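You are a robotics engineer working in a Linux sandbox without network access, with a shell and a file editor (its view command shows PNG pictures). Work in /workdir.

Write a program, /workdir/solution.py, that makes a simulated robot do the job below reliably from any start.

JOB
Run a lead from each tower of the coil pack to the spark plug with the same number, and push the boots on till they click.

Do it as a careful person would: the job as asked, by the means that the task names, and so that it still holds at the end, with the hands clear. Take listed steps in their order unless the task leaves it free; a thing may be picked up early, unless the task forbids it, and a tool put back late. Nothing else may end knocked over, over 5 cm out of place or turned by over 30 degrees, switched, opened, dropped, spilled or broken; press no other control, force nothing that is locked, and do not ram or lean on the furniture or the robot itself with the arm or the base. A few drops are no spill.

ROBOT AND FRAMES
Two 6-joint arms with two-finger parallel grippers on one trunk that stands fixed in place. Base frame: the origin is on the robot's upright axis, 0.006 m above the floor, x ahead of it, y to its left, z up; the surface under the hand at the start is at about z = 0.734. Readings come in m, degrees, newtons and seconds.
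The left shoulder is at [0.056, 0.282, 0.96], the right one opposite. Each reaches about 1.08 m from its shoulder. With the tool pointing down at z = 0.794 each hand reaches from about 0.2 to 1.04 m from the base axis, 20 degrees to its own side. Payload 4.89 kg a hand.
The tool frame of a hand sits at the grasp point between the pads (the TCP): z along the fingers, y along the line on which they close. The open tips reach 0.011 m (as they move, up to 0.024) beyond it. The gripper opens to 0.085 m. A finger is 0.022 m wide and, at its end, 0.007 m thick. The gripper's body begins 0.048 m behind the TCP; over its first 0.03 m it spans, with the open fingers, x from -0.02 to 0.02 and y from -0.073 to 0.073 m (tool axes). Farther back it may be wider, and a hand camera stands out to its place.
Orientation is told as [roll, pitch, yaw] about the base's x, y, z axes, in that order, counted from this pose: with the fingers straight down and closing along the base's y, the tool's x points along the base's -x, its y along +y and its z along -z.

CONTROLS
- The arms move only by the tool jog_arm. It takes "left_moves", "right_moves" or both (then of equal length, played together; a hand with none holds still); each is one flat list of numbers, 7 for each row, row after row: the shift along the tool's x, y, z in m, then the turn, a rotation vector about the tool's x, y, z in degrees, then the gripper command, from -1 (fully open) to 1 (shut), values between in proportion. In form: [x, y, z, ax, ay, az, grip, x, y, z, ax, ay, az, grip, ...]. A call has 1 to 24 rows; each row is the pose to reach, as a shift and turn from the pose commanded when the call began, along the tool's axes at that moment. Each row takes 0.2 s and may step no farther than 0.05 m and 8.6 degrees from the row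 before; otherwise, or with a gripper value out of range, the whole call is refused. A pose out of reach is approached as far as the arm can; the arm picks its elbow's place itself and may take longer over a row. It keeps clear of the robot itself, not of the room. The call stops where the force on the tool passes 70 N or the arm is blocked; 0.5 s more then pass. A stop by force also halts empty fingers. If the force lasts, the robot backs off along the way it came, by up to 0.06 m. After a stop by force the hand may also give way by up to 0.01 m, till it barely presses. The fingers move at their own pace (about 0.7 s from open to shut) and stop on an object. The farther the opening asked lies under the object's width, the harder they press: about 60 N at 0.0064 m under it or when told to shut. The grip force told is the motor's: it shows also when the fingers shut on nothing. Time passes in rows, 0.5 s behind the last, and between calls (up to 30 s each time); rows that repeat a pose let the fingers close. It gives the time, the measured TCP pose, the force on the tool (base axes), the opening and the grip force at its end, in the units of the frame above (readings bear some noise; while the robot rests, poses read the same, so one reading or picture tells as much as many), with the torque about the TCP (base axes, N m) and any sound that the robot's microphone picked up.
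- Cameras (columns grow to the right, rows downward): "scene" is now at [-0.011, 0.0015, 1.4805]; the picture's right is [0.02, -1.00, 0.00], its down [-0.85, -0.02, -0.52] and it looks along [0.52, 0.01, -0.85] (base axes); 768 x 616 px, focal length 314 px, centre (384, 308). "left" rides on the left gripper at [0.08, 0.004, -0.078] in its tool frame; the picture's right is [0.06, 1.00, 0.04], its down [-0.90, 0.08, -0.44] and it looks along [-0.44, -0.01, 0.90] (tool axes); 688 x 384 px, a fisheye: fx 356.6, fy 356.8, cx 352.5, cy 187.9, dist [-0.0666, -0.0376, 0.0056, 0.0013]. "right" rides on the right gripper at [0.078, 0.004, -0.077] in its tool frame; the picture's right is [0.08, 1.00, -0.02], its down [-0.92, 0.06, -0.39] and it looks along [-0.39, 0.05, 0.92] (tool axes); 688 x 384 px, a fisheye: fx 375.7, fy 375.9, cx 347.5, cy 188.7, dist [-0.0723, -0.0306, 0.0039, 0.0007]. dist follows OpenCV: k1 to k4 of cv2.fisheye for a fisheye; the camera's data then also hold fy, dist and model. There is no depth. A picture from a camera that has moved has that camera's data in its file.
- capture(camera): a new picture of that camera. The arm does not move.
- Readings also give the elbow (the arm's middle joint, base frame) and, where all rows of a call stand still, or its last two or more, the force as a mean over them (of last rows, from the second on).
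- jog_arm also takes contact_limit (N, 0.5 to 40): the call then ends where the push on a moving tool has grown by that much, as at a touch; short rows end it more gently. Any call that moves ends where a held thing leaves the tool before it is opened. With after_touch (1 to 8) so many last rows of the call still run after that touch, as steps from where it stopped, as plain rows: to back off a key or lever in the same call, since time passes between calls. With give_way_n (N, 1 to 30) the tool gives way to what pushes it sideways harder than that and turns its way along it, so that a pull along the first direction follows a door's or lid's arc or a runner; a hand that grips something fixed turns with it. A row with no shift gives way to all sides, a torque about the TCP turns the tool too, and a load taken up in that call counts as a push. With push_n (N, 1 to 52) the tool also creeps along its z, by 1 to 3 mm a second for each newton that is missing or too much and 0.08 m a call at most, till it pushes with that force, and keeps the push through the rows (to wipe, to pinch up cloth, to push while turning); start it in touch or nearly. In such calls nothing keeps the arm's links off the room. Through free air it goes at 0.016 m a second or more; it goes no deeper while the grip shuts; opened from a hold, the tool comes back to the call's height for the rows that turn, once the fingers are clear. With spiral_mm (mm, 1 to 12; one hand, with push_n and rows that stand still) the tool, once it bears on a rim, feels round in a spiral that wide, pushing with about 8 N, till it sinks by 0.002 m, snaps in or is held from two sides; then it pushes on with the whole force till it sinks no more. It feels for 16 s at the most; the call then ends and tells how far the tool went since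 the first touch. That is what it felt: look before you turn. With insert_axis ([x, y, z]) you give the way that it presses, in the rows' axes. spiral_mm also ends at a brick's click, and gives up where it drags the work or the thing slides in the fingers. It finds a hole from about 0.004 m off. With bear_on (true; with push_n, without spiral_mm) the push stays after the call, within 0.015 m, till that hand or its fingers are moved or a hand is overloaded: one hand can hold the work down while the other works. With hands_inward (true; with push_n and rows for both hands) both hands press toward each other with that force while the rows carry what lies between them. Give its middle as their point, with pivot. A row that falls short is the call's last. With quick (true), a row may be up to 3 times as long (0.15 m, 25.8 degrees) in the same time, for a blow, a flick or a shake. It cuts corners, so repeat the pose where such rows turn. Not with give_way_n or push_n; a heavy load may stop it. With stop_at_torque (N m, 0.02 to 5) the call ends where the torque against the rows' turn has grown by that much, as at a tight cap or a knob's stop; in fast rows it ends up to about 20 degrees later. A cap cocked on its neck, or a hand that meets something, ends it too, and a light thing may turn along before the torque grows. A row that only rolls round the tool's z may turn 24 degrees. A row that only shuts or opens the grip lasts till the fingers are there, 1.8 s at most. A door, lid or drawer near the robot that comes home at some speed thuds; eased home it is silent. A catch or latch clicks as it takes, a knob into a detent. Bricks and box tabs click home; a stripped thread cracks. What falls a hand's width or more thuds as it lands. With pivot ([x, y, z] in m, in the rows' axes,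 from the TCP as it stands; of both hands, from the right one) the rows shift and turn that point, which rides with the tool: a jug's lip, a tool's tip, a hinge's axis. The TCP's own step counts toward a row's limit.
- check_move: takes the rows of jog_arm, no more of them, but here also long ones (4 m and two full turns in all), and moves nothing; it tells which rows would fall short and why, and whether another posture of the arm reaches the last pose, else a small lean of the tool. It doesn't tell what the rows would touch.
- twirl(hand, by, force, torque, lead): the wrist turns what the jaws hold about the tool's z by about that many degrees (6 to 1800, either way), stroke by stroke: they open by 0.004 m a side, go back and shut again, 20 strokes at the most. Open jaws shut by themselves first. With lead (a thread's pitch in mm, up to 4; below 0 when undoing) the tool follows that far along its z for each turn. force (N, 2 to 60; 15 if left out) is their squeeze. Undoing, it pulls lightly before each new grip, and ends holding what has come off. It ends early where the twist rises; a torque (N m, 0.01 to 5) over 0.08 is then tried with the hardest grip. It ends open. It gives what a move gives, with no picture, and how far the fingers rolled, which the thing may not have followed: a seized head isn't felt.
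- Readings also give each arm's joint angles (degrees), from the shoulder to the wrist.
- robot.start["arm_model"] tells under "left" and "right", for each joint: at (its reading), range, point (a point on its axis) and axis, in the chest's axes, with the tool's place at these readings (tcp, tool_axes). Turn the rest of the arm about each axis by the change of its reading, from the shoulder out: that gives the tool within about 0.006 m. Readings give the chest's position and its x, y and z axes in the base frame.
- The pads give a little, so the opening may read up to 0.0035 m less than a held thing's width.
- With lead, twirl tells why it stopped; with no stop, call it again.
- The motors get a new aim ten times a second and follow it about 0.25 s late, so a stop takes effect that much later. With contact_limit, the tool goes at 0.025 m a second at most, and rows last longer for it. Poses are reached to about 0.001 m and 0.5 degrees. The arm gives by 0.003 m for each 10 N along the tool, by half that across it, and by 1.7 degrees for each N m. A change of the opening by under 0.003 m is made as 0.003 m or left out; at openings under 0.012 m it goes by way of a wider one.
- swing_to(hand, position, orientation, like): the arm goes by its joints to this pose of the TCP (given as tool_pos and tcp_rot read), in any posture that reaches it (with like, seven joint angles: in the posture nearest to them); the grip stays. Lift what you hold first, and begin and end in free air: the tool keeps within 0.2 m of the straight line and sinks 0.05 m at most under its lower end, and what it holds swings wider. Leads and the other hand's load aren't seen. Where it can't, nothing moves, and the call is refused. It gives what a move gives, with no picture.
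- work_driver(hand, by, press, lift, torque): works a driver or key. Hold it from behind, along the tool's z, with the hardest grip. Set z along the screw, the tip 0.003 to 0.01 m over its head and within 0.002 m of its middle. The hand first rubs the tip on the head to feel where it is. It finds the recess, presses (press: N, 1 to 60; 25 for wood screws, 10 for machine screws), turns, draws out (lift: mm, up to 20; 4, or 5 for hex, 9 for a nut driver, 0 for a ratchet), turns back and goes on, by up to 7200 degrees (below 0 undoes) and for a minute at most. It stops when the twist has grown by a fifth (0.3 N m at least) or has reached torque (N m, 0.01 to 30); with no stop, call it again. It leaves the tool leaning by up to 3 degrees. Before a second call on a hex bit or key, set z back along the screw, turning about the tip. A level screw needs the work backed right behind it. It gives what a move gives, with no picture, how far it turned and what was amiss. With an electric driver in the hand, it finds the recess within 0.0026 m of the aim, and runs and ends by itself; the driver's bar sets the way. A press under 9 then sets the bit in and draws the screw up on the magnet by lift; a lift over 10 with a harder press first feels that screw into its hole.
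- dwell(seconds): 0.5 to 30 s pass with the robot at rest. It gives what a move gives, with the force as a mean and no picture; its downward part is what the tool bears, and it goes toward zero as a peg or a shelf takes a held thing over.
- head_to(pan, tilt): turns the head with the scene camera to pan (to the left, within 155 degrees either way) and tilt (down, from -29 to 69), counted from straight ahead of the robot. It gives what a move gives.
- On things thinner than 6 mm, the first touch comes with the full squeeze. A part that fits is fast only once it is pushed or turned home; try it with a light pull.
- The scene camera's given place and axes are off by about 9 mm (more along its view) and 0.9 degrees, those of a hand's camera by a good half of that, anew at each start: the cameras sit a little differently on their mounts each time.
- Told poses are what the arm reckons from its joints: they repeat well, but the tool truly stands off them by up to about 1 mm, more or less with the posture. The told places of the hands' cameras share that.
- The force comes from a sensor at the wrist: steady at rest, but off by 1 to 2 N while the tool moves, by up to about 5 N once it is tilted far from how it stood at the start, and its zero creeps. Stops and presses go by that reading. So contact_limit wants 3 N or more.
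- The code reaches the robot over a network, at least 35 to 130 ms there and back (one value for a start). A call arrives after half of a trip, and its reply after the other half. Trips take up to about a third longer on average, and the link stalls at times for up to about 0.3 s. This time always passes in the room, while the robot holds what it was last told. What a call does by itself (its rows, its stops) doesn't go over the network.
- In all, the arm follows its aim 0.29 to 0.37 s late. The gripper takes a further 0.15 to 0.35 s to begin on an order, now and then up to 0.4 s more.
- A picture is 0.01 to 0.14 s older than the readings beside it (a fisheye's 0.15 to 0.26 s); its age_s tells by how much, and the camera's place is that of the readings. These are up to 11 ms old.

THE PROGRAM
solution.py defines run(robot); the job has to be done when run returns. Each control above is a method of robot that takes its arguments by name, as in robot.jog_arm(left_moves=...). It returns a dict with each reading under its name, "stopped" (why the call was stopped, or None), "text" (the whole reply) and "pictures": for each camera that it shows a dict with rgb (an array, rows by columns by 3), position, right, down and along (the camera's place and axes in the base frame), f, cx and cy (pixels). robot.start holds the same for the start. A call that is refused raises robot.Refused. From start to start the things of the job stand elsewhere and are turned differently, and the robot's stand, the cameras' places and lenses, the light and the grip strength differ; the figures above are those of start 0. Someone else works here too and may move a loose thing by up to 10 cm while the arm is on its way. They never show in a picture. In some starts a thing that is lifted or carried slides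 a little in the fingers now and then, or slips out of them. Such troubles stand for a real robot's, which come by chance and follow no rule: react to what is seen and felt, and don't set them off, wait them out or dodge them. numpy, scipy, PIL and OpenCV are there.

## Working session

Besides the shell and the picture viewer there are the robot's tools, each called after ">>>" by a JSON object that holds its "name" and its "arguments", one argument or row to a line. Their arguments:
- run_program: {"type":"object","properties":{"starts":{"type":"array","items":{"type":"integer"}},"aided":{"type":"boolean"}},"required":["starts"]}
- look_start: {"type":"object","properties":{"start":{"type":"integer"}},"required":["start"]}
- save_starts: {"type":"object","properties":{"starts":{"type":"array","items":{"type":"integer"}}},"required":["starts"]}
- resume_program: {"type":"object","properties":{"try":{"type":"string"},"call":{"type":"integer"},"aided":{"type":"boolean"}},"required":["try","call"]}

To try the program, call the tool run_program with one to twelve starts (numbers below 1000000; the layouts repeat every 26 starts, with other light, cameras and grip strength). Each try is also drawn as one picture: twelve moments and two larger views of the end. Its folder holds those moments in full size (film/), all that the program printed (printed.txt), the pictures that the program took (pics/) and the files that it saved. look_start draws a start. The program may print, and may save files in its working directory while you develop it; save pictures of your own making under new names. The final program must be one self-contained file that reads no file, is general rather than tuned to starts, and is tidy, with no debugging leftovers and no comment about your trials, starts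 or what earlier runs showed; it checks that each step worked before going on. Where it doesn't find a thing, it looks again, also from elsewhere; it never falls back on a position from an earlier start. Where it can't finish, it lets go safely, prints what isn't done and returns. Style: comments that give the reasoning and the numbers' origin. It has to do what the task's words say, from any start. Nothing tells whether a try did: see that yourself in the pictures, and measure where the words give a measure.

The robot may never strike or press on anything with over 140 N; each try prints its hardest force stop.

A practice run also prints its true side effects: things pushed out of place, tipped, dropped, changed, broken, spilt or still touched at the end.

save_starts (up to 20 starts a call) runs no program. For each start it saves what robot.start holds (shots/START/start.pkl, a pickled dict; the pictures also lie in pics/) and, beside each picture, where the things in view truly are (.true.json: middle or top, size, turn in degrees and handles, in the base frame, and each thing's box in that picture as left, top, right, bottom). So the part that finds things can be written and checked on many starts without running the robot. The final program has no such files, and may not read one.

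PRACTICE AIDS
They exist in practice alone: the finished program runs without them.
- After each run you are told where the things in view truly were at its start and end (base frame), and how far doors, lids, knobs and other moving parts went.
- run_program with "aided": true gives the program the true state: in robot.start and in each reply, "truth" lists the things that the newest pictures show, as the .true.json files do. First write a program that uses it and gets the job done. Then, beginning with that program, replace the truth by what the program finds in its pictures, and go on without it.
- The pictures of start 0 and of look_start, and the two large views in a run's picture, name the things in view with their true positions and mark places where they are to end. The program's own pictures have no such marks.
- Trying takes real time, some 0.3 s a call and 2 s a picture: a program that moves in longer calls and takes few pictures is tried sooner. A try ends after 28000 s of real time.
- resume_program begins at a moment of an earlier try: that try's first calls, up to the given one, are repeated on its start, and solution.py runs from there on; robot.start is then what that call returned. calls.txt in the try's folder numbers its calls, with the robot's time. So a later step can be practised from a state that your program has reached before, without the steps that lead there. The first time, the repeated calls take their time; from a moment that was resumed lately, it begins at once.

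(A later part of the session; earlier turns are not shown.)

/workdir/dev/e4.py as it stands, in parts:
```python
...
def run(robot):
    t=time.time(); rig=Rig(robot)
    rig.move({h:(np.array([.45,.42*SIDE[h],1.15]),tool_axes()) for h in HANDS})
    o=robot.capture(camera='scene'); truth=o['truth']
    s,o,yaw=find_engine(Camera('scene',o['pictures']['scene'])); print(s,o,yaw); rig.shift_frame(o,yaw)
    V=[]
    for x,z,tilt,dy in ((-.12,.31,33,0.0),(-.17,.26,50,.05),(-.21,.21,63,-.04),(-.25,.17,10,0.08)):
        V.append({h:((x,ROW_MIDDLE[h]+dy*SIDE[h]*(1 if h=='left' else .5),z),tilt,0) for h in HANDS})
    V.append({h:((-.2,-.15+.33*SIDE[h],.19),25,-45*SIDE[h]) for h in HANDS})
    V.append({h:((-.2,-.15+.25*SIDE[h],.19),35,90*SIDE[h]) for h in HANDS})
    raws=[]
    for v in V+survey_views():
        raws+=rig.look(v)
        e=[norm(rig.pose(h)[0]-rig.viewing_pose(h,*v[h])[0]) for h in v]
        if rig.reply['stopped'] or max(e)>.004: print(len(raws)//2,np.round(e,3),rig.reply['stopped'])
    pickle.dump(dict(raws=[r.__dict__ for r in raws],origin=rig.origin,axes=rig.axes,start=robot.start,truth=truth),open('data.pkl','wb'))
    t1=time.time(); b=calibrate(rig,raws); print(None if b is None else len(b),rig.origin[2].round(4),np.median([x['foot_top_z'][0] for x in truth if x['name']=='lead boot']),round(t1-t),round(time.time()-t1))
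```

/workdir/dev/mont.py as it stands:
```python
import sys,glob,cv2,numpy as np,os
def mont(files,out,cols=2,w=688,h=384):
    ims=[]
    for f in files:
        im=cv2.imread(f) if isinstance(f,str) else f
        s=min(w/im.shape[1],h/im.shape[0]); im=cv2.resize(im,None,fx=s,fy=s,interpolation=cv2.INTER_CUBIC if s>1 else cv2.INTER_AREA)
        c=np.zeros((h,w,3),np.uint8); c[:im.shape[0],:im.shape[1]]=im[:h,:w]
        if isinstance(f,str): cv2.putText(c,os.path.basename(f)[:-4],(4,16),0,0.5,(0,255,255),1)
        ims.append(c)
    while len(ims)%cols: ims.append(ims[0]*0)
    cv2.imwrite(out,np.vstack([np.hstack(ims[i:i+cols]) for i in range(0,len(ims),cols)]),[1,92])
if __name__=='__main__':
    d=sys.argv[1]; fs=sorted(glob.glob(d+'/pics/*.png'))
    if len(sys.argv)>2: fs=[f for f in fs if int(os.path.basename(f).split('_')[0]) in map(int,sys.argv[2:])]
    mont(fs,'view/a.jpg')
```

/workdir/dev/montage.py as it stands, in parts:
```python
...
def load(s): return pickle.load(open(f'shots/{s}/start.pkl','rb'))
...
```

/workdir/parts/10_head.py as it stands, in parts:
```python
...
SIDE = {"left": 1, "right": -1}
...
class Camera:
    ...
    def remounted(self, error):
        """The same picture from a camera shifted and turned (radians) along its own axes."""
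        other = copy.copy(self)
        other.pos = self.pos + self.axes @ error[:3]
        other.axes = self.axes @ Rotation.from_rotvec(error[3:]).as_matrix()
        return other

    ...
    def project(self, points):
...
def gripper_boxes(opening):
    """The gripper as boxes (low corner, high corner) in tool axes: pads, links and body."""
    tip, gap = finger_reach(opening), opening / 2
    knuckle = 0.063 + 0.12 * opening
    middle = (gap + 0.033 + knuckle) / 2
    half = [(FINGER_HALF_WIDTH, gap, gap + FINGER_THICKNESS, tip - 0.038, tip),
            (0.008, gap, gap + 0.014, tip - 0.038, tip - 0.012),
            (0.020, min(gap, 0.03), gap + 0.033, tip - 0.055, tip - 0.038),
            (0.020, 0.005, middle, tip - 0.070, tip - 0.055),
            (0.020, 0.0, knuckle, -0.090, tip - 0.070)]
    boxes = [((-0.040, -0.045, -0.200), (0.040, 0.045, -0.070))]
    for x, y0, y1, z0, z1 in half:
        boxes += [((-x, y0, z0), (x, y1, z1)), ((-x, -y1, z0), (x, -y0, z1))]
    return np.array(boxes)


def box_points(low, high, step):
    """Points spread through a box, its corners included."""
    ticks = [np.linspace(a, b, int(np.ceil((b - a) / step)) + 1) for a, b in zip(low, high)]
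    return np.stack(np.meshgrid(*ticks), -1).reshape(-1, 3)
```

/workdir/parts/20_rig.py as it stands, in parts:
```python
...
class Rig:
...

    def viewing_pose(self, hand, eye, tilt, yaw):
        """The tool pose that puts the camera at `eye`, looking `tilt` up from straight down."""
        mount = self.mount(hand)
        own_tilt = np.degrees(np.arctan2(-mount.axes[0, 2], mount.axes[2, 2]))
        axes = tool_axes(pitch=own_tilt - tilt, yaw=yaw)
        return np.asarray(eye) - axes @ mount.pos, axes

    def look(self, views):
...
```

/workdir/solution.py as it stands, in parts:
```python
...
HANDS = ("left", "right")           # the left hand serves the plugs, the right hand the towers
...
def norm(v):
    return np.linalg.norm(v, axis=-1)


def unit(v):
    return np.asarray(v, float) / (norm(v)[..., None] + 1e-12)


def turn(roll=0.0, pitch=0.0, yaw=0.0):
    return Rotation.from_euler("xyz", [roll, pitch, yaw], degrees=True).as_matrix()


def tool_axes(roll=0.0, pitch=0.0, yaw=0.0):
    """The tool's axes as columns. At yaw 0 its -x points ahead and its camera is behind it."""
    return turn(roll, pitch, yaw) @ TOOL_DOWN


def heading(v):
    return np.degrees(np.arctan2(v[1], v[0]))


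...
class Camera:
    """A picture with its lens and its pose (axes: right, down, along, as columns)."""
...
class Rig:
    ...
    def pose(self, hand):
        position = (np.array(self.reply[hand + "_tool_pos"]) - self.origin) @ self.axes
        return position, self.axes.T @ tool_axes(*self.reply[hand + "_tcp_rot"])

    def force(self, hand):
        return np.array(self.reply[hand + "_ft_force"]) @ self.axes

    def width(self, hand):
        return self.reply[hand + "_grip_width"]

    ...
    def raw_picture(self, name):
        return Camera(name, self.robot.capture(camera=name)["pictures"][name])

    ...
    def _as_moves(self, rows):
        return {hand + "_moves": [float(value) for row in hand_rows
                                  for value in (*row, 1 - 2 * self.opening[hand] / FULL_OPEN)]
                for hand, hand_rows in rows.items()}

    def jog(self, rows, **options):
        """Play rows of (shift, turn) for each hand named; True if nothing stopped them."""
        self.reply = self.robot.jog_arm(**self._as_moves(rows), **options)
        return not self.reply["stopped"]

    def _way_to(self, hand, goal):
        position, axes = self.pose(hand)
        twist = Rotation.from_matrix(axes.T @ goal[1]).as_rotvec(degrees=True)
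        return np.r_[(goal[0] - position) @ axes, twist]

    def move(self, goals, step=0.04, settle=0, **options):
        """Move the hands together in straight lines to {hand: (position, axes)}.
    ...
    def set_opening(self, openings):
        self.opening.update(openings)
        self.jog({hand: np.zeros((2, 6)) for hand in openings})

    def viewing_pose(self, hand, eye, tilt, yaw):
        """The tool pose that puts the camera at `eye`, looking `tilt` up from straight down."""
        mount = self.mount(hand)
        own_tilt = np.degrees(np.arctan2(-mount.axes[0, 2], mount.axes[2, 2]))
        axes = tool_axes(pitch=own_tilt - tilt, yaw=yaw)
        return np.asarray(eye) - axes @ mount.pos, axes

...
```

>>> {"name": "run_program", "arguments": {
  "starts": [0,25,12],
  "aided": true
}}

```text
start 0: the program ran to its end; ended at 38 s after 47 calls; force stops 0; side effects: none; picture: runs/008_start0/film.png
truly, at the start (base frame, m): plug lead middle [0.221, -0.089, 0.737]; lead boot middle [0.242, 0.167, 0.744], turned 88.0 degrees; lead boot middle [0.277, -0.346, 0.743], turned 16.0 degrees; plug lead middle [0.392, -0.038, 0.739]; lead boot middle [0.352, 0.224, 0.743], turned 14.0 degrees; lead boot middle [0.41, -0.303, 0.743], turned 1.0 degrees; plug lead middle [0.328, 0.088, 0.739]; lead boot middle [0.277, 0.343, 0.743], turned -159.0 degrees; lead boot middle [0.299, -0.172, 0.743], turned -18.0 degrees; plug lead middle [0.452, 0.086, 0.739]; lead boot middle [0.429, 0.265, 0.743], turned -13.0 degrees; lead boot middle [0.514, -0.085, 0.743], turned 17.0 degrees; lead chart middle [0.755, -0.308, 0.86], turned -85.0 degrees
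truly, at the end (base frame, m): plug lead middle [0.221, -0.089, 0.737]; lead boot middle [0.242, 0.167, 0.744], turned 88.0 degrees; lead boot middle [0.277, -0.346, 0.743], turned 16.0 degrees; plug lead middle [0.392, -0.038, 0.739]; lead boot middle [0.352, 0.224, 0.743], turned 14.0 degrees; lead boot middle [0.41, -0.303, 0.743], turned 1.0 degrees; plug lead middle [0.328, 0.088, 0.739]; lead boot middle [0.299, -0.172, 0.743], turned -18.0 degrees; plug lead middle [0.452, 0.086, 0.739]; lead boot middle [0.514, -0.085, 0.743], turned 17.0 degrees
0.6651902 [0.524 0.08  0.74 ] 0
9 [0.07  0.038] None
10 [0.205 0.157] None
8585 0.7337 0.734 54 8

start 25: the program ran to its end; ended at 37 s after 47 calls; force stops 0; side effects: none; picture: runs/008_start25/film.png
truly, at the start (base frame, m): plug lead middle [0.568, -0.182, 0.752]; lead boot middle [0.45, 0.055, 0.756], turned -158.0 degrees; lead boot middle [0.736, -0.382, 0.756], turned -128.0 degrees; plug lead middle [0.706, -0.185, 0.752]; lead boot middle [0.551, 0.032, 0.756], turned -146.0 degrees; lead boot middle [0.856, -0.405, 0.756], turned 33.0 degrees; plug lead middle [0.574, -0.043, 0.752]; lead boot middle [0.418, 0.172, 0.756], turned 29.0 degrees; lead boot middle [0.716, -0.266, 0.756], turned 28.0 degrees; plug lead middle [0.644, -0.023, 0.752]; lead boot middle [0.515, 0.111, 0.756], turned -141.0 degrees; lead boot middle [0.771, -0.161, 0.756], turned 52.0 degrees
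truly, at the end (base frame, m): plug lead middle [0.568, -0.182, 0.752]; lead boot middle [0.45, 0.055, 0.756], turned -158.0 degrees; lead boot middle [0.736, -0.382, 0.756], turned -128.0 degrees; plug lead middle [0.706, -0.185, 0.752]; lead boot middle [0.551, 0.032, 0.756], turned -146.0 degrees; lead boot middle [0.856, -0.405, 0.756], turned 33.0 degrees; plug lead middle [0.574, -0.043, 0.752]; lead boot middle [0.418, 0.172, 0.756], turned 29.0 degrees; lead boot middle [0.716, -0.266, 0.756], turned 28.0 degrees; plug lead middle [0.644, -0.023, 0.752]; lead boot middle [0.515, 0.111, 0.756], turned -141.0 degrees; lead boot middle [0.771, -0.161, 0.756], turned 52.0 degrees
0.53719085 [0.76  0.072 0.74 ] 34
12 [0.001 0.029] None
13 [0.136 0.181] None
14 [0.098 0.124] None
7507 0.7463 0.7464999999999999 53 10

start 12: the program ran to its end; ended at 38 s after 47 calls; force stops 0; side effects: none; picture: runs/008_start12/film.png
truly, at the start (base frame, m): plug lead middle [0.39, 0.01, 0.743]; lead boot middle [0.459, 0.265, 0.747], turned -12.0 degrees; lead boot middle [0.369, -0.25, 0.747], turned -174.0 degrees; plug lead middle [0.496, -0.173, 0.744]; lead boot middle [0.616, 0.06, 0.747], turned -38.0 degrees; lead boot middle [0.449, -0.428, 0.747], turned -176.0 degrees; plug lead middle [0.511, 0.054, 0.746]; lead boot middle [0.515, 0.318, 0.747], turned 0.0 degrees; lead boot middle [0.556, -0.193, 0.785], turned 119.0 degrees; plug lead middle [0.562, -0.014, 0.748]; lead boot middle [0.578, 0.164, 0.747], turned -13.0 degrees; lead boot middle [0.61, -0.191, 0.747], turned -158.0 degrees; lead chart middle [0.828, -0.369, 0.879], turned -95.0 degrees
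truly, at the end (base frame, m): plug lead middle [0.39, 0.01, 0.743]; lead boot middle [0.459, 0.265, 0.747], turned -12.0 degrees; lead boot middle [0.369, -0.25, 0.747], turned -174.0 degrees; plug lead middle [0.496, -0.173, 0.744]; lead boot middle [0.616, 0.06, 0.747], turned -38.0 degrees; lead boot middle [0.449, -0.428, 0.747], turned -176.0 degrees; plug lead middle [0.511, 0.054, 0.746]; lead boot middle [0.556, -0.193, 0.785], turned 119.0 degrees; plug lead middle [0.562, -0.014, 0.748]; lead boot middle [0.578, 0.164, 0.747], turned -13.0 degrees; lead boot middle [0.61, -0.191, 0.747], turned -158.0 degrees
0.7276786 [0.652 0.064 0.74 ] -8
10 [0.001 0.009] None
5460 0.7386 0.7364999999999999 54 11
```

```bash
cd /workdir; cat > dev/e5.py <<'E'
import pickle,time
def extra(o): return [l for l in o['text'].split('\n') if not l.startswith(('left','right','chest','head','time'))]
def leads(truth):
    out=[]; B=[np.array(x['centre']) for x in truth if x['name']=='lead boot']
    for x in truth:
        if x['name']=='plug lead':
            e=[]
            for c in (x['corners'][0],x['corners'][2]):
                b=min(B,key=lambda b:abs(np.linalg.norm(b-c)-.026)); e.append((b,unit(b-c)))
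            out.append(sorted(e,key=lambda q:-q[0][1]))
    return out
def run(robot):
    rig=Rig(robot); ZT=.734; A=np.array
    for g in ((A([.4,.2,.9]),tool_axes(yaw=90)),(A([1.2,.2,.9]),tool_axes(yaw=90)),(A([.2,.3,.9]),tool_axes(0,15,90)),(A([.545,-.25,1.12]),tool_axes()),(A([.4,.1,.9]),tool_axes(yaw=170))):
        t=time.time(); o=robot.check_move(**rig._as_moves({'left':[rig._way_to('left',g)]})); print({k:v for k,v in o.items() if k!='truth'},time.time()-t)
    rig.set_opening({'right':.026})
    rig.move({'right':(A([.42,-.12,.92]),tool_axes()),'left':rig.viewing_pose('left',(.38,.17,.99),85,-90)},settle=2)
    D=[(rig.raw_picture('left').__dict__,rig.pose('right'))]
    rig.move({'right':(A([.38,-.12,.92]),tool_axes(yaw=-90))},settle=2); D.append((rig.raw_picture('left').__dict__,rig.pose('right')))
    rig.move({'right':(A([.38,-.12,.92]),tool_axes(yaw=0))})
    rig.move({'right':(A([.38,-.12,.92]),tool_axes(yaw=90))},settle=2); D.append((rig.raw_picture('left').__dict__,rig.pose('right')))
    pickle.dump(D,open('hand.pkl','wb'))
    rig.move({'right':(A([.35,-.27,.80]),tool_axes()),'left':(A([.4,.3,.95]),tool_axes())})
    for w in (.026,0.0):
        rig.set_opening({'right':w}); rig.move({'right':(A([.35,-.27,.764]),tool_axes())},settle=1)
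        rig.move({'right':(A([.35,-.27,.752]),tool_axes())},step=.001,contact_limit=4); print('touch',w,rig.pose('right')[0][2]-ZT,rig.force('right'))
        rig.move({'right':(A([.35,-.27,.79]),tool_axes())})
    L=leads(robot.start['truth'])
    # pinch
    cam=Camera('scene',robot.start['pictures']['scene'])
    p=A([.437,.085,ZT+.0245]); R=tool_axes(yaw=-90)
    rig.set_opening({'right':.04}); rig.move({'right':(p+.15*Z,R),'left':(A([.4,.45,.95]),tool_axes())}); rig.move({'right':(p+.03*Z,R)},step=.02,settle=2); rig.raw_picture('right')
    rig.move({'right':(p,R)},contact_limit=6); rig.set_opening({'right':0.0}); print('pinch',rig.width('right'),rig.reply['right_grasp_force'],rig.force('right')); rig.raw_picture('right')
    rig.move({'right':(p+.02*Z-.03*X,R)},step=.01); rig.raw_picture('scene')
    rig.move({'right':(p+.02*Z-.03*X,tool_axes(yaw=-125))},step=.01); rig.raw_picture('scene'); rig.raw_picture('right')
    rig.move({'right':(p+.08*Z-.03*X,tool_axes(yaw=-110))},step=.01); o=robot.capture(camera='scene'); print([x['centre'] for x in o['truth']][-4:]); rig.raw_picture('right')
    rig.move({'right':(p+.004*Z,tool_axes(yaw=-110))},step=.01); rig.set_opening({'right':.03}); rig.move({'right':(p+.15*Z,R)}); rig.raw_picture('scene')
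    e=dict(zip(HANDS,L[2])); R={h:tool_axes(yaw=heading(e[h][1])) for h in e}; P={h:np.r_[e[h][0][:2],ZT+.026] for h in e}
    rig.move({h:(P[h]+Z*.15,R[h]) for h in e}); rig.set_opening({h:.03 for h in e}); rig.move({h:(P[h]+Z*.025,R[h]) for h in e}); rig.move({h:(P[h],R[h]) for h in e},contact_limit=6)
    rig.set_opening({h:0 for h in e}); print([rig.width(h) for h in e])
    Q={'left':(A([.33,.32,.86]),tool_axes(yaw=90)),'right':(A([.33,-.19,.86]),tool_axes(yaw=-90))}
    rig.move(Q,step=.02); rig.raw_picture('scene')
    def rep(): print(round(norm(rig.pose('left')[0]-rig.pose('right')[0]),4),rig.force('left'),rig.force('right'),[rig.width(h) for h in e],extra(rig.reply))
    for step in (.005,.0015):
        rig.move({'left':(Q['left'][0]+.05*Y,Q['left'][1])},step=step,contact_limit=4); rep(); rig.raw_picture('scene'); rig.raw_picture('left')
        rig.jog({'left':[[.012,0,0,0,0,0]]*2}); rep()
    for i in range(12):
        rig.jog({'left':[[-.004,0,0,0,0,0]]*2}); rep()
    rig.raw_picture('scene'); rig.raw_picture('left')
E
cat parts/[123]0*.py dev/e5.py > solution.py
```

```text
(no output)
```

>>> {"name": "run_program", "arguments": {
  "starts": [0],
  "aided": true
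}}

```text
start 0: the program ran to its end; ended at 90 s after 70 calls; force stops 0; side effects: none; picture: runs/009_start0/film.png
truly, at the start (base frame, m): plug lead middle [0.221, -0.089, 0.737]; lead boot middle [0.242, 0.167, 0.744], turned 88.0 degrees; lead boot middle [0.277, -0.346, 0.743], turned 16.0 degrees; plug lead middle [0.392, -0.038, 0.739]; lead boot middle [0.352, 0.224, 0.743], turned 14.0 degrees; lead boot middle [0.41, -0.303, 0.743], turned 1.0 degrees; plug lead middle [0.328, 0.088, 0.739]; lead boot middle [0.277, 0.343, 0.743], turned -159.0 degrees; lead boot middle [0.299, -0.172, 0.743], turned -18.0 degrees; plug lead middle [0.452, 0.086, 0.739]; lead boot middle [0.429, 0.265, 0.743], turned -13.0 degrees; lead boot middle [0.514, -0.085, 0.743], turned 17.0 degrees; lead chart middle [0.755, -0.308, 0.86], turned -85.0 degrees
truly, at the end (base frame, m): plug lead middle [0.221, -0.089, 0.737]; lead boot middle [0.242, 0.167, 0.744], turned 88.0 degrees; lead boot middle [0.277, -0.346, 0.743], turned 16.0 degrees; plug lead middle [0.387, -0.038, 0.739]; lead boot middle [0.352, 0.224, 0.743], turned 10.0 degrees; lead boot middle [0.41, -0.303, 0.743], turned -4.0 degrees; plug lead middle [0.328, 0.088, 0.739]; lead boot middle [0.277, 0.343, 0.743], turned -159.0 degrees; lead boot middle [0.299, -0.172, 0.743], turned -18.0 degrees; plug lead middle [0.431, 0.082, 0.74]; lead boot middle [0.417, 0.262, 0.745], turned -16.0 degrees; lead boot middle [0.409, -0.099, 0.744], turned -165.0 degrees; lead chart middle [0.755, -0.308, 0.86], turned -85.0 degrees
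.0 degrees; no clear posture reaches the last pose from here; it does with the tool turned by [21.0, 20.0, -5.0] degrees about the base axes)", 'left hand would fall short': "row 1 (row 1: the arm would meet the robot's body; short by 0.073 m and 14.0 degrees; no clear posture reaches the last pose from here; it does with the tool turned by [21.0, 20.0, -5.0] degrees about the base axes)", 'pictures': {}} 0.12047052383422852
{'stopped': None, 'text': 'left hand would fall short: row 1 (row 1: the arm would meet the other arm; short by 0.048 m and 0.0 degrees; no clear posture reaches the last pose from here; it does with the tool turned by [-11.0, -11.0, 0.0] degrees about the base axes)', 'left hand would fall short': 'row 1 (row 1: the arm would meet the other arm; short by 0.048 m and 0.0 degrees; no clear posture reaches the last pose from here; it does with the tool turned by [-11.0, -11.0, 0.0] degrees about the base axes)', 'pictures': {}} 0.1116631031036377
{'stopped': None, 'text': 'left hand would fall short: row 1 (row 1: joint 6 at its end (1 is at the shoulder); short by 0.038 m and 17.0 degrees; another posture of the arm reaches the last pose)', 'left hand would fall short': 'row 1 (row 1: joint 6 at its end (1 is at the shoulder); short by 0.038 m and 17.0 degrees; another posture of the arm reaches the last pose)', 'pictures': {}} 0.11397886276245117
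touch 0.026 0.023499999999999965 [-0.2 -0.2 -0.3]
touch 0.0 0.023499999999999965 [-0.1  0.1  0.6]
pinch 0.0064 59.5 [0.  0.3 0.3]
[[0.299, -0.172, 0.743], [0.407, 0.082, 0.797], [0.403, 0.251, 0.753], [0.403, -0.085, 0.753]]
[0.0, 0.0]
0.5611 [-0.4  0.3  0.1] [ 0.  -0.1 -0.4] [0.0, 0.0] []
0.5491 [-0.2  0.4 -0.2] [-0.4  0.  -0.5] [0.0, 0.0] []
0.5606 [-0.1 -0.4  0.4] [-0.3 -0.5 -0.4] [0.0, 0.0] []
0.5485 [ 0.   0.6 -0.1] [ 0.1 -0.1 -0.4] [0.0, 0.0] []
0.5529 [0.2 0.  0.3] [-0.1 -0.2 -0.4] [0.0, 0.0] []
0.5566 [-0.6 -0.2  0.2] [-0.1 -0.3 -0.5] [0.0, 0.0] []
0.5607 [-0.3 -0.6  0. ] [-0.1 -0.3 -0.3] [0.0, 0.0] []
0.5646 [-0.4 -0.3 -0.2] [-0.3 -0.2 -0.4] [0.0, 0.0] []
0.5689 [0.1 0.1 0.2] [ 0.  -0.2 -0.4] [0.0, 0.0] []
0.5725 [ 0.1 -0.8 -0.1] [ 0.  -0.4 -0.4] [0.0, 0.0] []
0.5767 [ 0.1 -0.7 -0.3] [-0.3 -0.1 -0.4] [0.0, 0.0] []
0.5806 [ 0.  -0.8  0. ] [-0.1 -0.3 -0.4] [0.0, 0.0] []
0.5849 [ 0.4 -0.1 -0.1] [-0.3  0.  -0.5] [0.0, 0.0] []
0.5888 [ 0.1  0.  -0.4] [-0.2 -0.2 -0.5] [0.0, 0.0] []
0.5929 [-0.2 -0.5  0.4] [-0.4 -0.2 -0.4] [0.0, 0.0] []
0.5969 [ 0.5 -0.7 -0.4] [-0.1  0.  -0.5] [0.0, 0.0] []
```

```bash
cd /workdir; head -3 runs/009_start0/printed.txt | cut -c1-330; python3 - <<'E'
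import sys,glob,pickle; sys.path.insert(0,'dev')
from mont import *
exec(open('parts/10_head.py').read())
fs=sorted(glob.glob('runs/009_start0/pics/*.png'))[3:]
print([os.path.basename(f) for f in fs])
ims=[]
for d,(p,R) in pickle.load(open('runs/009_start0/hand.pkl','rb')):
    c=Camera.__new__(Camera); c.__dict__=d; c=c.remounted(np.array([5.1,3.7,-12.6,1.4,10.8,.7])/1e3)
    im=cv2.resize((255*(c.rgb[...,::-1]/255)**.6).astype(np.uint8),None,fx=2,fy=2)
    for lo,hi in gripper_boxes(.026):
        cv2.polylines(im,[cv2.convexHull((2*c.project(p+box_points(lo,hi,.01)@R.T)).astype(np.int32))],True,(0,255,0))
    ims.append(im[::-1,::-1][:,300:1100])
sc=[cv2.imread(f)[170:450,200:570] for f in fs if 'scene' in f]
mont(ims+sc[:6],'view/a.jpg',3,540,480)
E
```

```text
{'stopped': None, 'text': 'every row is in reach', 'every row is in reach': '', 'pictures': {}} 0.1293807029724121
{'stopped': None, 'text': 'left hand would fall short: row 1 (row 1: joint 3 at its end (1 is at the shoulder); short by 0.313 m and 44.0 degrees; no clear posture reaches the last pose from here)', 'left hand would fall short': 'row 1 (row 1: joint 3 at its end (1 is at the shoulder); short by 0.313 m and 44.0 degrees; no clear
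{'stopped': None, 'text': "left hand would fall short: row 1 (row 1: the arm would meet the robot's body; short by 0.073 m and 14.0 degrees; no clear posture reaches the last pose from here; it does with the tool turned by [21.0, 20.0, -5.0] degrees about the base axes)", 'left hand would fall short': "row 1 (row 1: the arm woul
['009_left.png', '011_left.png', '015_left.png', '032_right.png', '036_right.png', '038_scene.png', '040_scene.png', '041_right.png', '043_scene.png', '044_right.png', '049_scene.png', '058_scene.png', '060_scene.png', '061_left.png', '064_scene.png', '065_left.png', '081_scene.png', '082_left.png']
```

View /workdir/view/a.jpg

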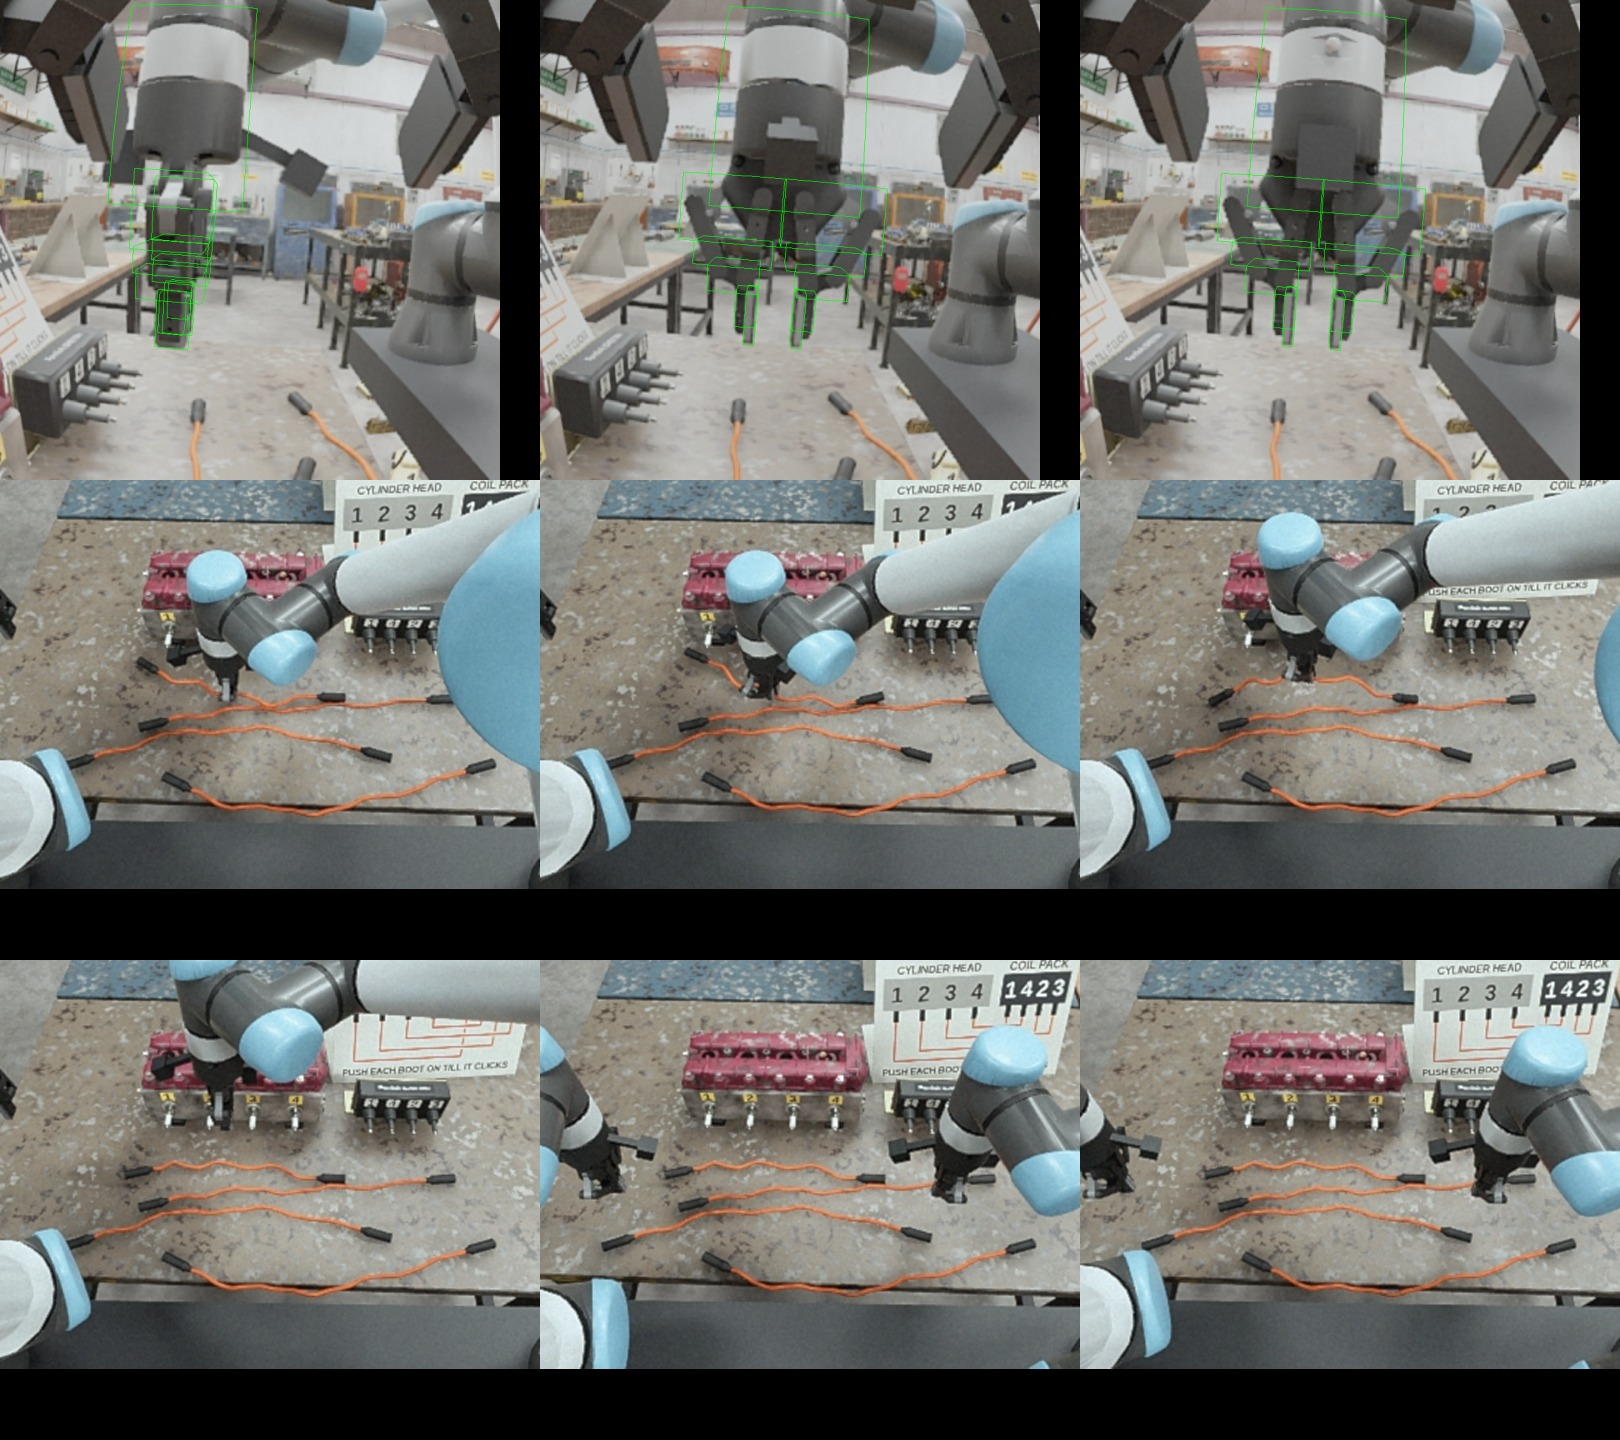

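```bash
cd /workdir; python3 - <<'E'
s=open('dev/e5.py').read()
a=s.index("    for g in ((A"); b=s.index("    e=dict(zip(HANDS,L[2]))")
s=s[:a]+'''    L=leads(robot.start['truth'])
    rig.move({'left':(A([.45,.25,.95]),tool_axes(yaw=80)),'right':(A([.45,-.6,1.05]),tool_axes())},settle=2)
    def ok(p,R): return 'every row is in reach' in robot.check_move(**rig._as_moves({'left':[rig._way_to('left',(p,R))]}))['text']
    for z,lean,pit in ((.76,0,0),(.76,12,0),(.76,0,-15),(.76,0,15),(.85,0,0),(.93,0,15)):
        row=[]
        for az in (15,0,-15,-30,-45,-60,-75):
            lo,hi=.15,.6
            for i in range(6):
                r=(lo+hi)/2
                if ok(A([.06,.42,z])+turn(yaw=az)[:,0]*r,turn(pitch=lean)@tool_axes(pitch=pit,yaw=80)): hi=r
                else: lo=r
            row.append(round(hi,3))
        lo,hi=.6,1.1
        for i in range(7):
            r=(lo+hi)/2
            if ok(A([.06,.42,z])+turn(yaw=-30)[:,0]*r,turn(pitch=lean)@tool_axes(pitch=pit,yaw=80)): lo=r
            else: hi=r
        print(z,lean,pit,row,round(lo,3))
    rig.move({'right':(A([.4,-.3,1.0]),tool_axes())})
'''+s[b:].replace('L[2]','L[1]').replace('ZT+.026','ZT+.031').replace('[.33,.32,.86]','[.38,.22,.86]').replace('[.33,-.19,.86]','[.38,-.29,.86]')
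open('dev/e6.py','w').write(s)
E
cat parts/[123]0*.py dev/e6.py > solution.py
```

```text
(no output)
```

>>> {"name": "run_program", "arguments": {
  "starts": [0],
  "aided": true
}}

```text
start 0: the program ran to its end; ended at 64 s after 325 calls; force stops 0; side effects: wj lead2 a is still touched; wj lead2 b is still touched; picture: runs/010_start0/film.png
truly, at the start (base frame, m): plug lead middle [0.221, -0.089, 0.737]; lead boot middle [0.242, 0.167, 0.744], turned 88.0 degrees; lead boot middle [0.277, -0.346, 0.743], turned 16.0 degrees; plug lead middle [0.392, -0.038, 0.739]; lead boot middle [0.352, 0.224, 0.743], turned 14.0 degrees; lead boot middle [0.41, -0.303, 0.743], turned 1.0 degrees; plug lead middle [0.328, 0.088, 0.739]; lead boot middle [0.277, 0.343, 0.743], turned -159.0 degrees; lead boot middle [0.299, -0.172, 0.743], turned -18.0 degrees; plug lead middle [0.452, 0.086, 0.739]; lead boot middle [0.429, 0.265, 0.743], turned -13.0 degrees; lead boot middle [0.514, -0.085, 0.743], turned 17.0 degrees; lead chart middle [0.755, -0.308, 0.86], turned -85.0 degrees
truly, at the end (base frame, m): plug lead middle [0.221, -0.089, 0.737]; lead boot middle [0.242, 0.167, 0.744], turned 88.0 degrees; lead boot middle [0.277, -0.346, 0.743], turned 16.0 degrees; plug lead middle [0.379, -0.003, 0.839]; lead boot middle [0.38, 0.275, 0.837], turned -55.0 degrees; lead boot middle [0.38, -0.28, 0.838], turned -68.0 degrees; plug lead middle [0.328, 0.088, 0.739]; lead boot middle [0.277, 0.343, 0.743], turned -158.0 degrees; lead boot middle [0.299, -0.172, 0.743], turned -18.0 degrees; plug lead middle [0.452, 0.086, 0.739]; lead boot middle [0.429, 0.265, 0.743], turned -13.0 degrees; lead boot middle [0.514, -0.085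, 0.743], turned 17.0 degrees; lead chart middle [0.755, -0.308, 0.86], turned -85.0 degrees
0.76 0 0 [0.277, 0.277, 0.277, 0.277, 0.277, 0.354, 0.6] 0.928
0.76 12 0 [0.227, 0.227, 0.227, 0.227, 0.234, 0.319, 0.6] 0.881
0.76 0 -15 [0.305, 0.291, 0.27, 0.248, 0.255, 0.361, 0.6] 0.905
0.76 0 15 [0.241, 0.255, 0.277, 0.291, 0.312, 0.354, 0.6] 0.948
0.85 0 0 [0.227, 0.227, 0.227, 0.22, 0.227, 0.227, 0.227] 0.916
0.93 0 15 [0.178, 0.199, 0.227, 0.241, 0.248, 0.255, 0.248] 0.924
[0.018, 0.018]
0.5362 [ 0.2 -2.4  0. ] [ 0.4  2.6 -0.7] [0.018, 0.018] ["stopped in row 9 (left hand): the force on the tool changed by as much as was asked; the commanded pose now lies on the row's line, as far along as the tool got"]
0.5257 [ 0.3  0.8 -0.3] [ 0.5  0.3 -0.7] [0.018, 0.018] []
0.5366 [ 0.  -3.  -0.3] [ 0.5  2.9 -0.7] [0.018, 0.018] ["stopped in row 11 (left hand): the force on the tool changed by as much as was asked; the commanded pose now lies on the row's line, as far along as the tool got"]
0.5253 [-0.3  0.9 -0.2] [ 0.4  0.  -0.8] [0.018, 0.018] []
0.5294 [-0.2 -0.3 -0.3] [ 0.7  0.4 -0.6] [0.018, 0.018] []
0.5328 [-0.4 -1.2 -0.1] [ 0.4  0.9 -0.8] [0.018, 0.018] []
0.5361 [-0.5 -3.3  0.1] [ 0.5  2.7 -0.6] [0.018, 0.018] []
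0.5385 [-0.3 -5.2  0.5] [ 0.6  4.9 -0.7] [0.018, 0.018] []
0.5409 [ 0.1 -8.3 -0.5] [ 0.6  7.9 -0.6] [0.018, 0.018] []
0.5439 [ -0.2 -12.1  -0.9] [ 0.5 11.8 -0.8] [0.018, 0.018] []
0.5456 [ -0.6 -15.4  -0.4] [ 0.4 14.5 -0.8] [0.018, 0.018] []
0.5481 [ -0.6 -20.1  -0.2] [ 0.3 18.8 -0.9] [0.018, 0.018] []
0.5497 [ -0.7 -23.2  -0.3] [ 0.4 22.4 -0.8] [0.018, 0.018] []
0.5519 [  0.1 -26.7   0.1] [ 0.6 25.5 -1.1] [0.018, 0.018] []
0.5541 [ -0.4 -29.7   0.1] [ 0.5 29.4 -0.7] [0.018, 0.018] []
0.5557 [ -0.4 -33.6  -0.2] [ 0.5 33.2 -0.6] [0.018, 0.018] []
```

```bash
cd /workdir; python3 - <<'E'
s=open('parts/20_rig.py').read()
s=s.replace('''    def viewing_pose(self, hand, eye, tilt, yaw):
        """The tool pose that puts the camera at `eye`, looking `tilt` up from straight down."""
        mount = self.mount(hand)
        own_tilt = np.degrees(np.arctan2(-mount.axes[0, 2], mount.axes[2, 2]))
        axes = tool_axes(pitch=own_tilt - tilt, yaw=yaw)
        return np.asarray(eye) - axes @ mount.pos, axes
''','''    def shoulder(self, hand):
        """Where the arm's first two joint axes meet."""
        start = self.robot.start
        in_base = np.add(start["chest position"], start["arm_model"][hand]["point"][0])
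        return (in_base - self.origin) @ self.axes

    def reach_margin(self, hand, position, axes):
        """How far tool places (one or many, same axes) lie inside the arm's working range.

        Link lengths are those of the arm model; the inner limits were probed with check_move.
        """
        wrist = position - 0.242 * axes[:, 2] - self.shoulder(hand)
        radius = np.maximum(norm(wrist[..., :2]), 0.135)
        azimuth = np.arctan2(wrist[..., 1], wrist[..., 0]) + SIDE[hand] * np.arcsin(0.134 / radius)
        lean = np.arctan2(np.cos(azimuth) * axes[0, 2] + np.sin(azimuth) * axes[1, 2], -axes[2, 2])
        out = np.sqrt(radius ** 2 - 0.134 ** 2) - 0.1 * np.cos(lean)
        span = np.hypot(out, wrist[..., 2] - 0.1 * np.sin(lean))
        ahead = (self.origin + position @ self.axes.T)[..., 0]
        off_base_plate = np.maximum(ahead - 0.245, position[..., 2] - 0.11)
        return np.min([0.812 - span, span - 0.16, out - 0.09, off_base_plate], axis=0)

    def viewing_pose(self, hand, eye, tilt, yaw):
        """The tool pose that puts the camera at `eye`, looking `tilt` up from straight down.

        If that is out of reach, the nearest pose toward or away from the shoulder is given.
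        """
        mount = self.mount(hand)
        own_tilt = np.degrees(np.arctan2(-mount.axes[0, 2], mount.axes[2, 2]))
        axes = tool_axes(pitch=own_tilt - tilt, yaw=yaw)
        position = np.asarray(eye) - axes @ mount.pos
        outward = unit((position - self.shoulder(hand)) * (1, 1, 0))
        choices = position + np.outer(sorted(np.arange(-30, 31) / 100, key=abs), outward)
        return choices[np.argmax(self.reach_margin(hand, choices, axes) > 0.01)], axes
''')
open('parts/20_rig.py','w').write(s)
s=open('parts/10_head.py').read()
s=s.replace("boxes = [((-0.040, -0.045, -0.200), (0.040, 0.045, -0.070))]","boxes = [((-0.053, -0.040, -0.200), (0.040, 0.040, -0.078))]")
open('parts/10_head.py','w').write(s)
E
sed -i "s/if rig.reply\['stopped'\] or max(e)>.004/if rig.reply['stopped'] or max(e)>.006/" dev/e4.py; cat parts/[123]0*.py dev/e4.py > solution.py
```

```text
(no output)
```

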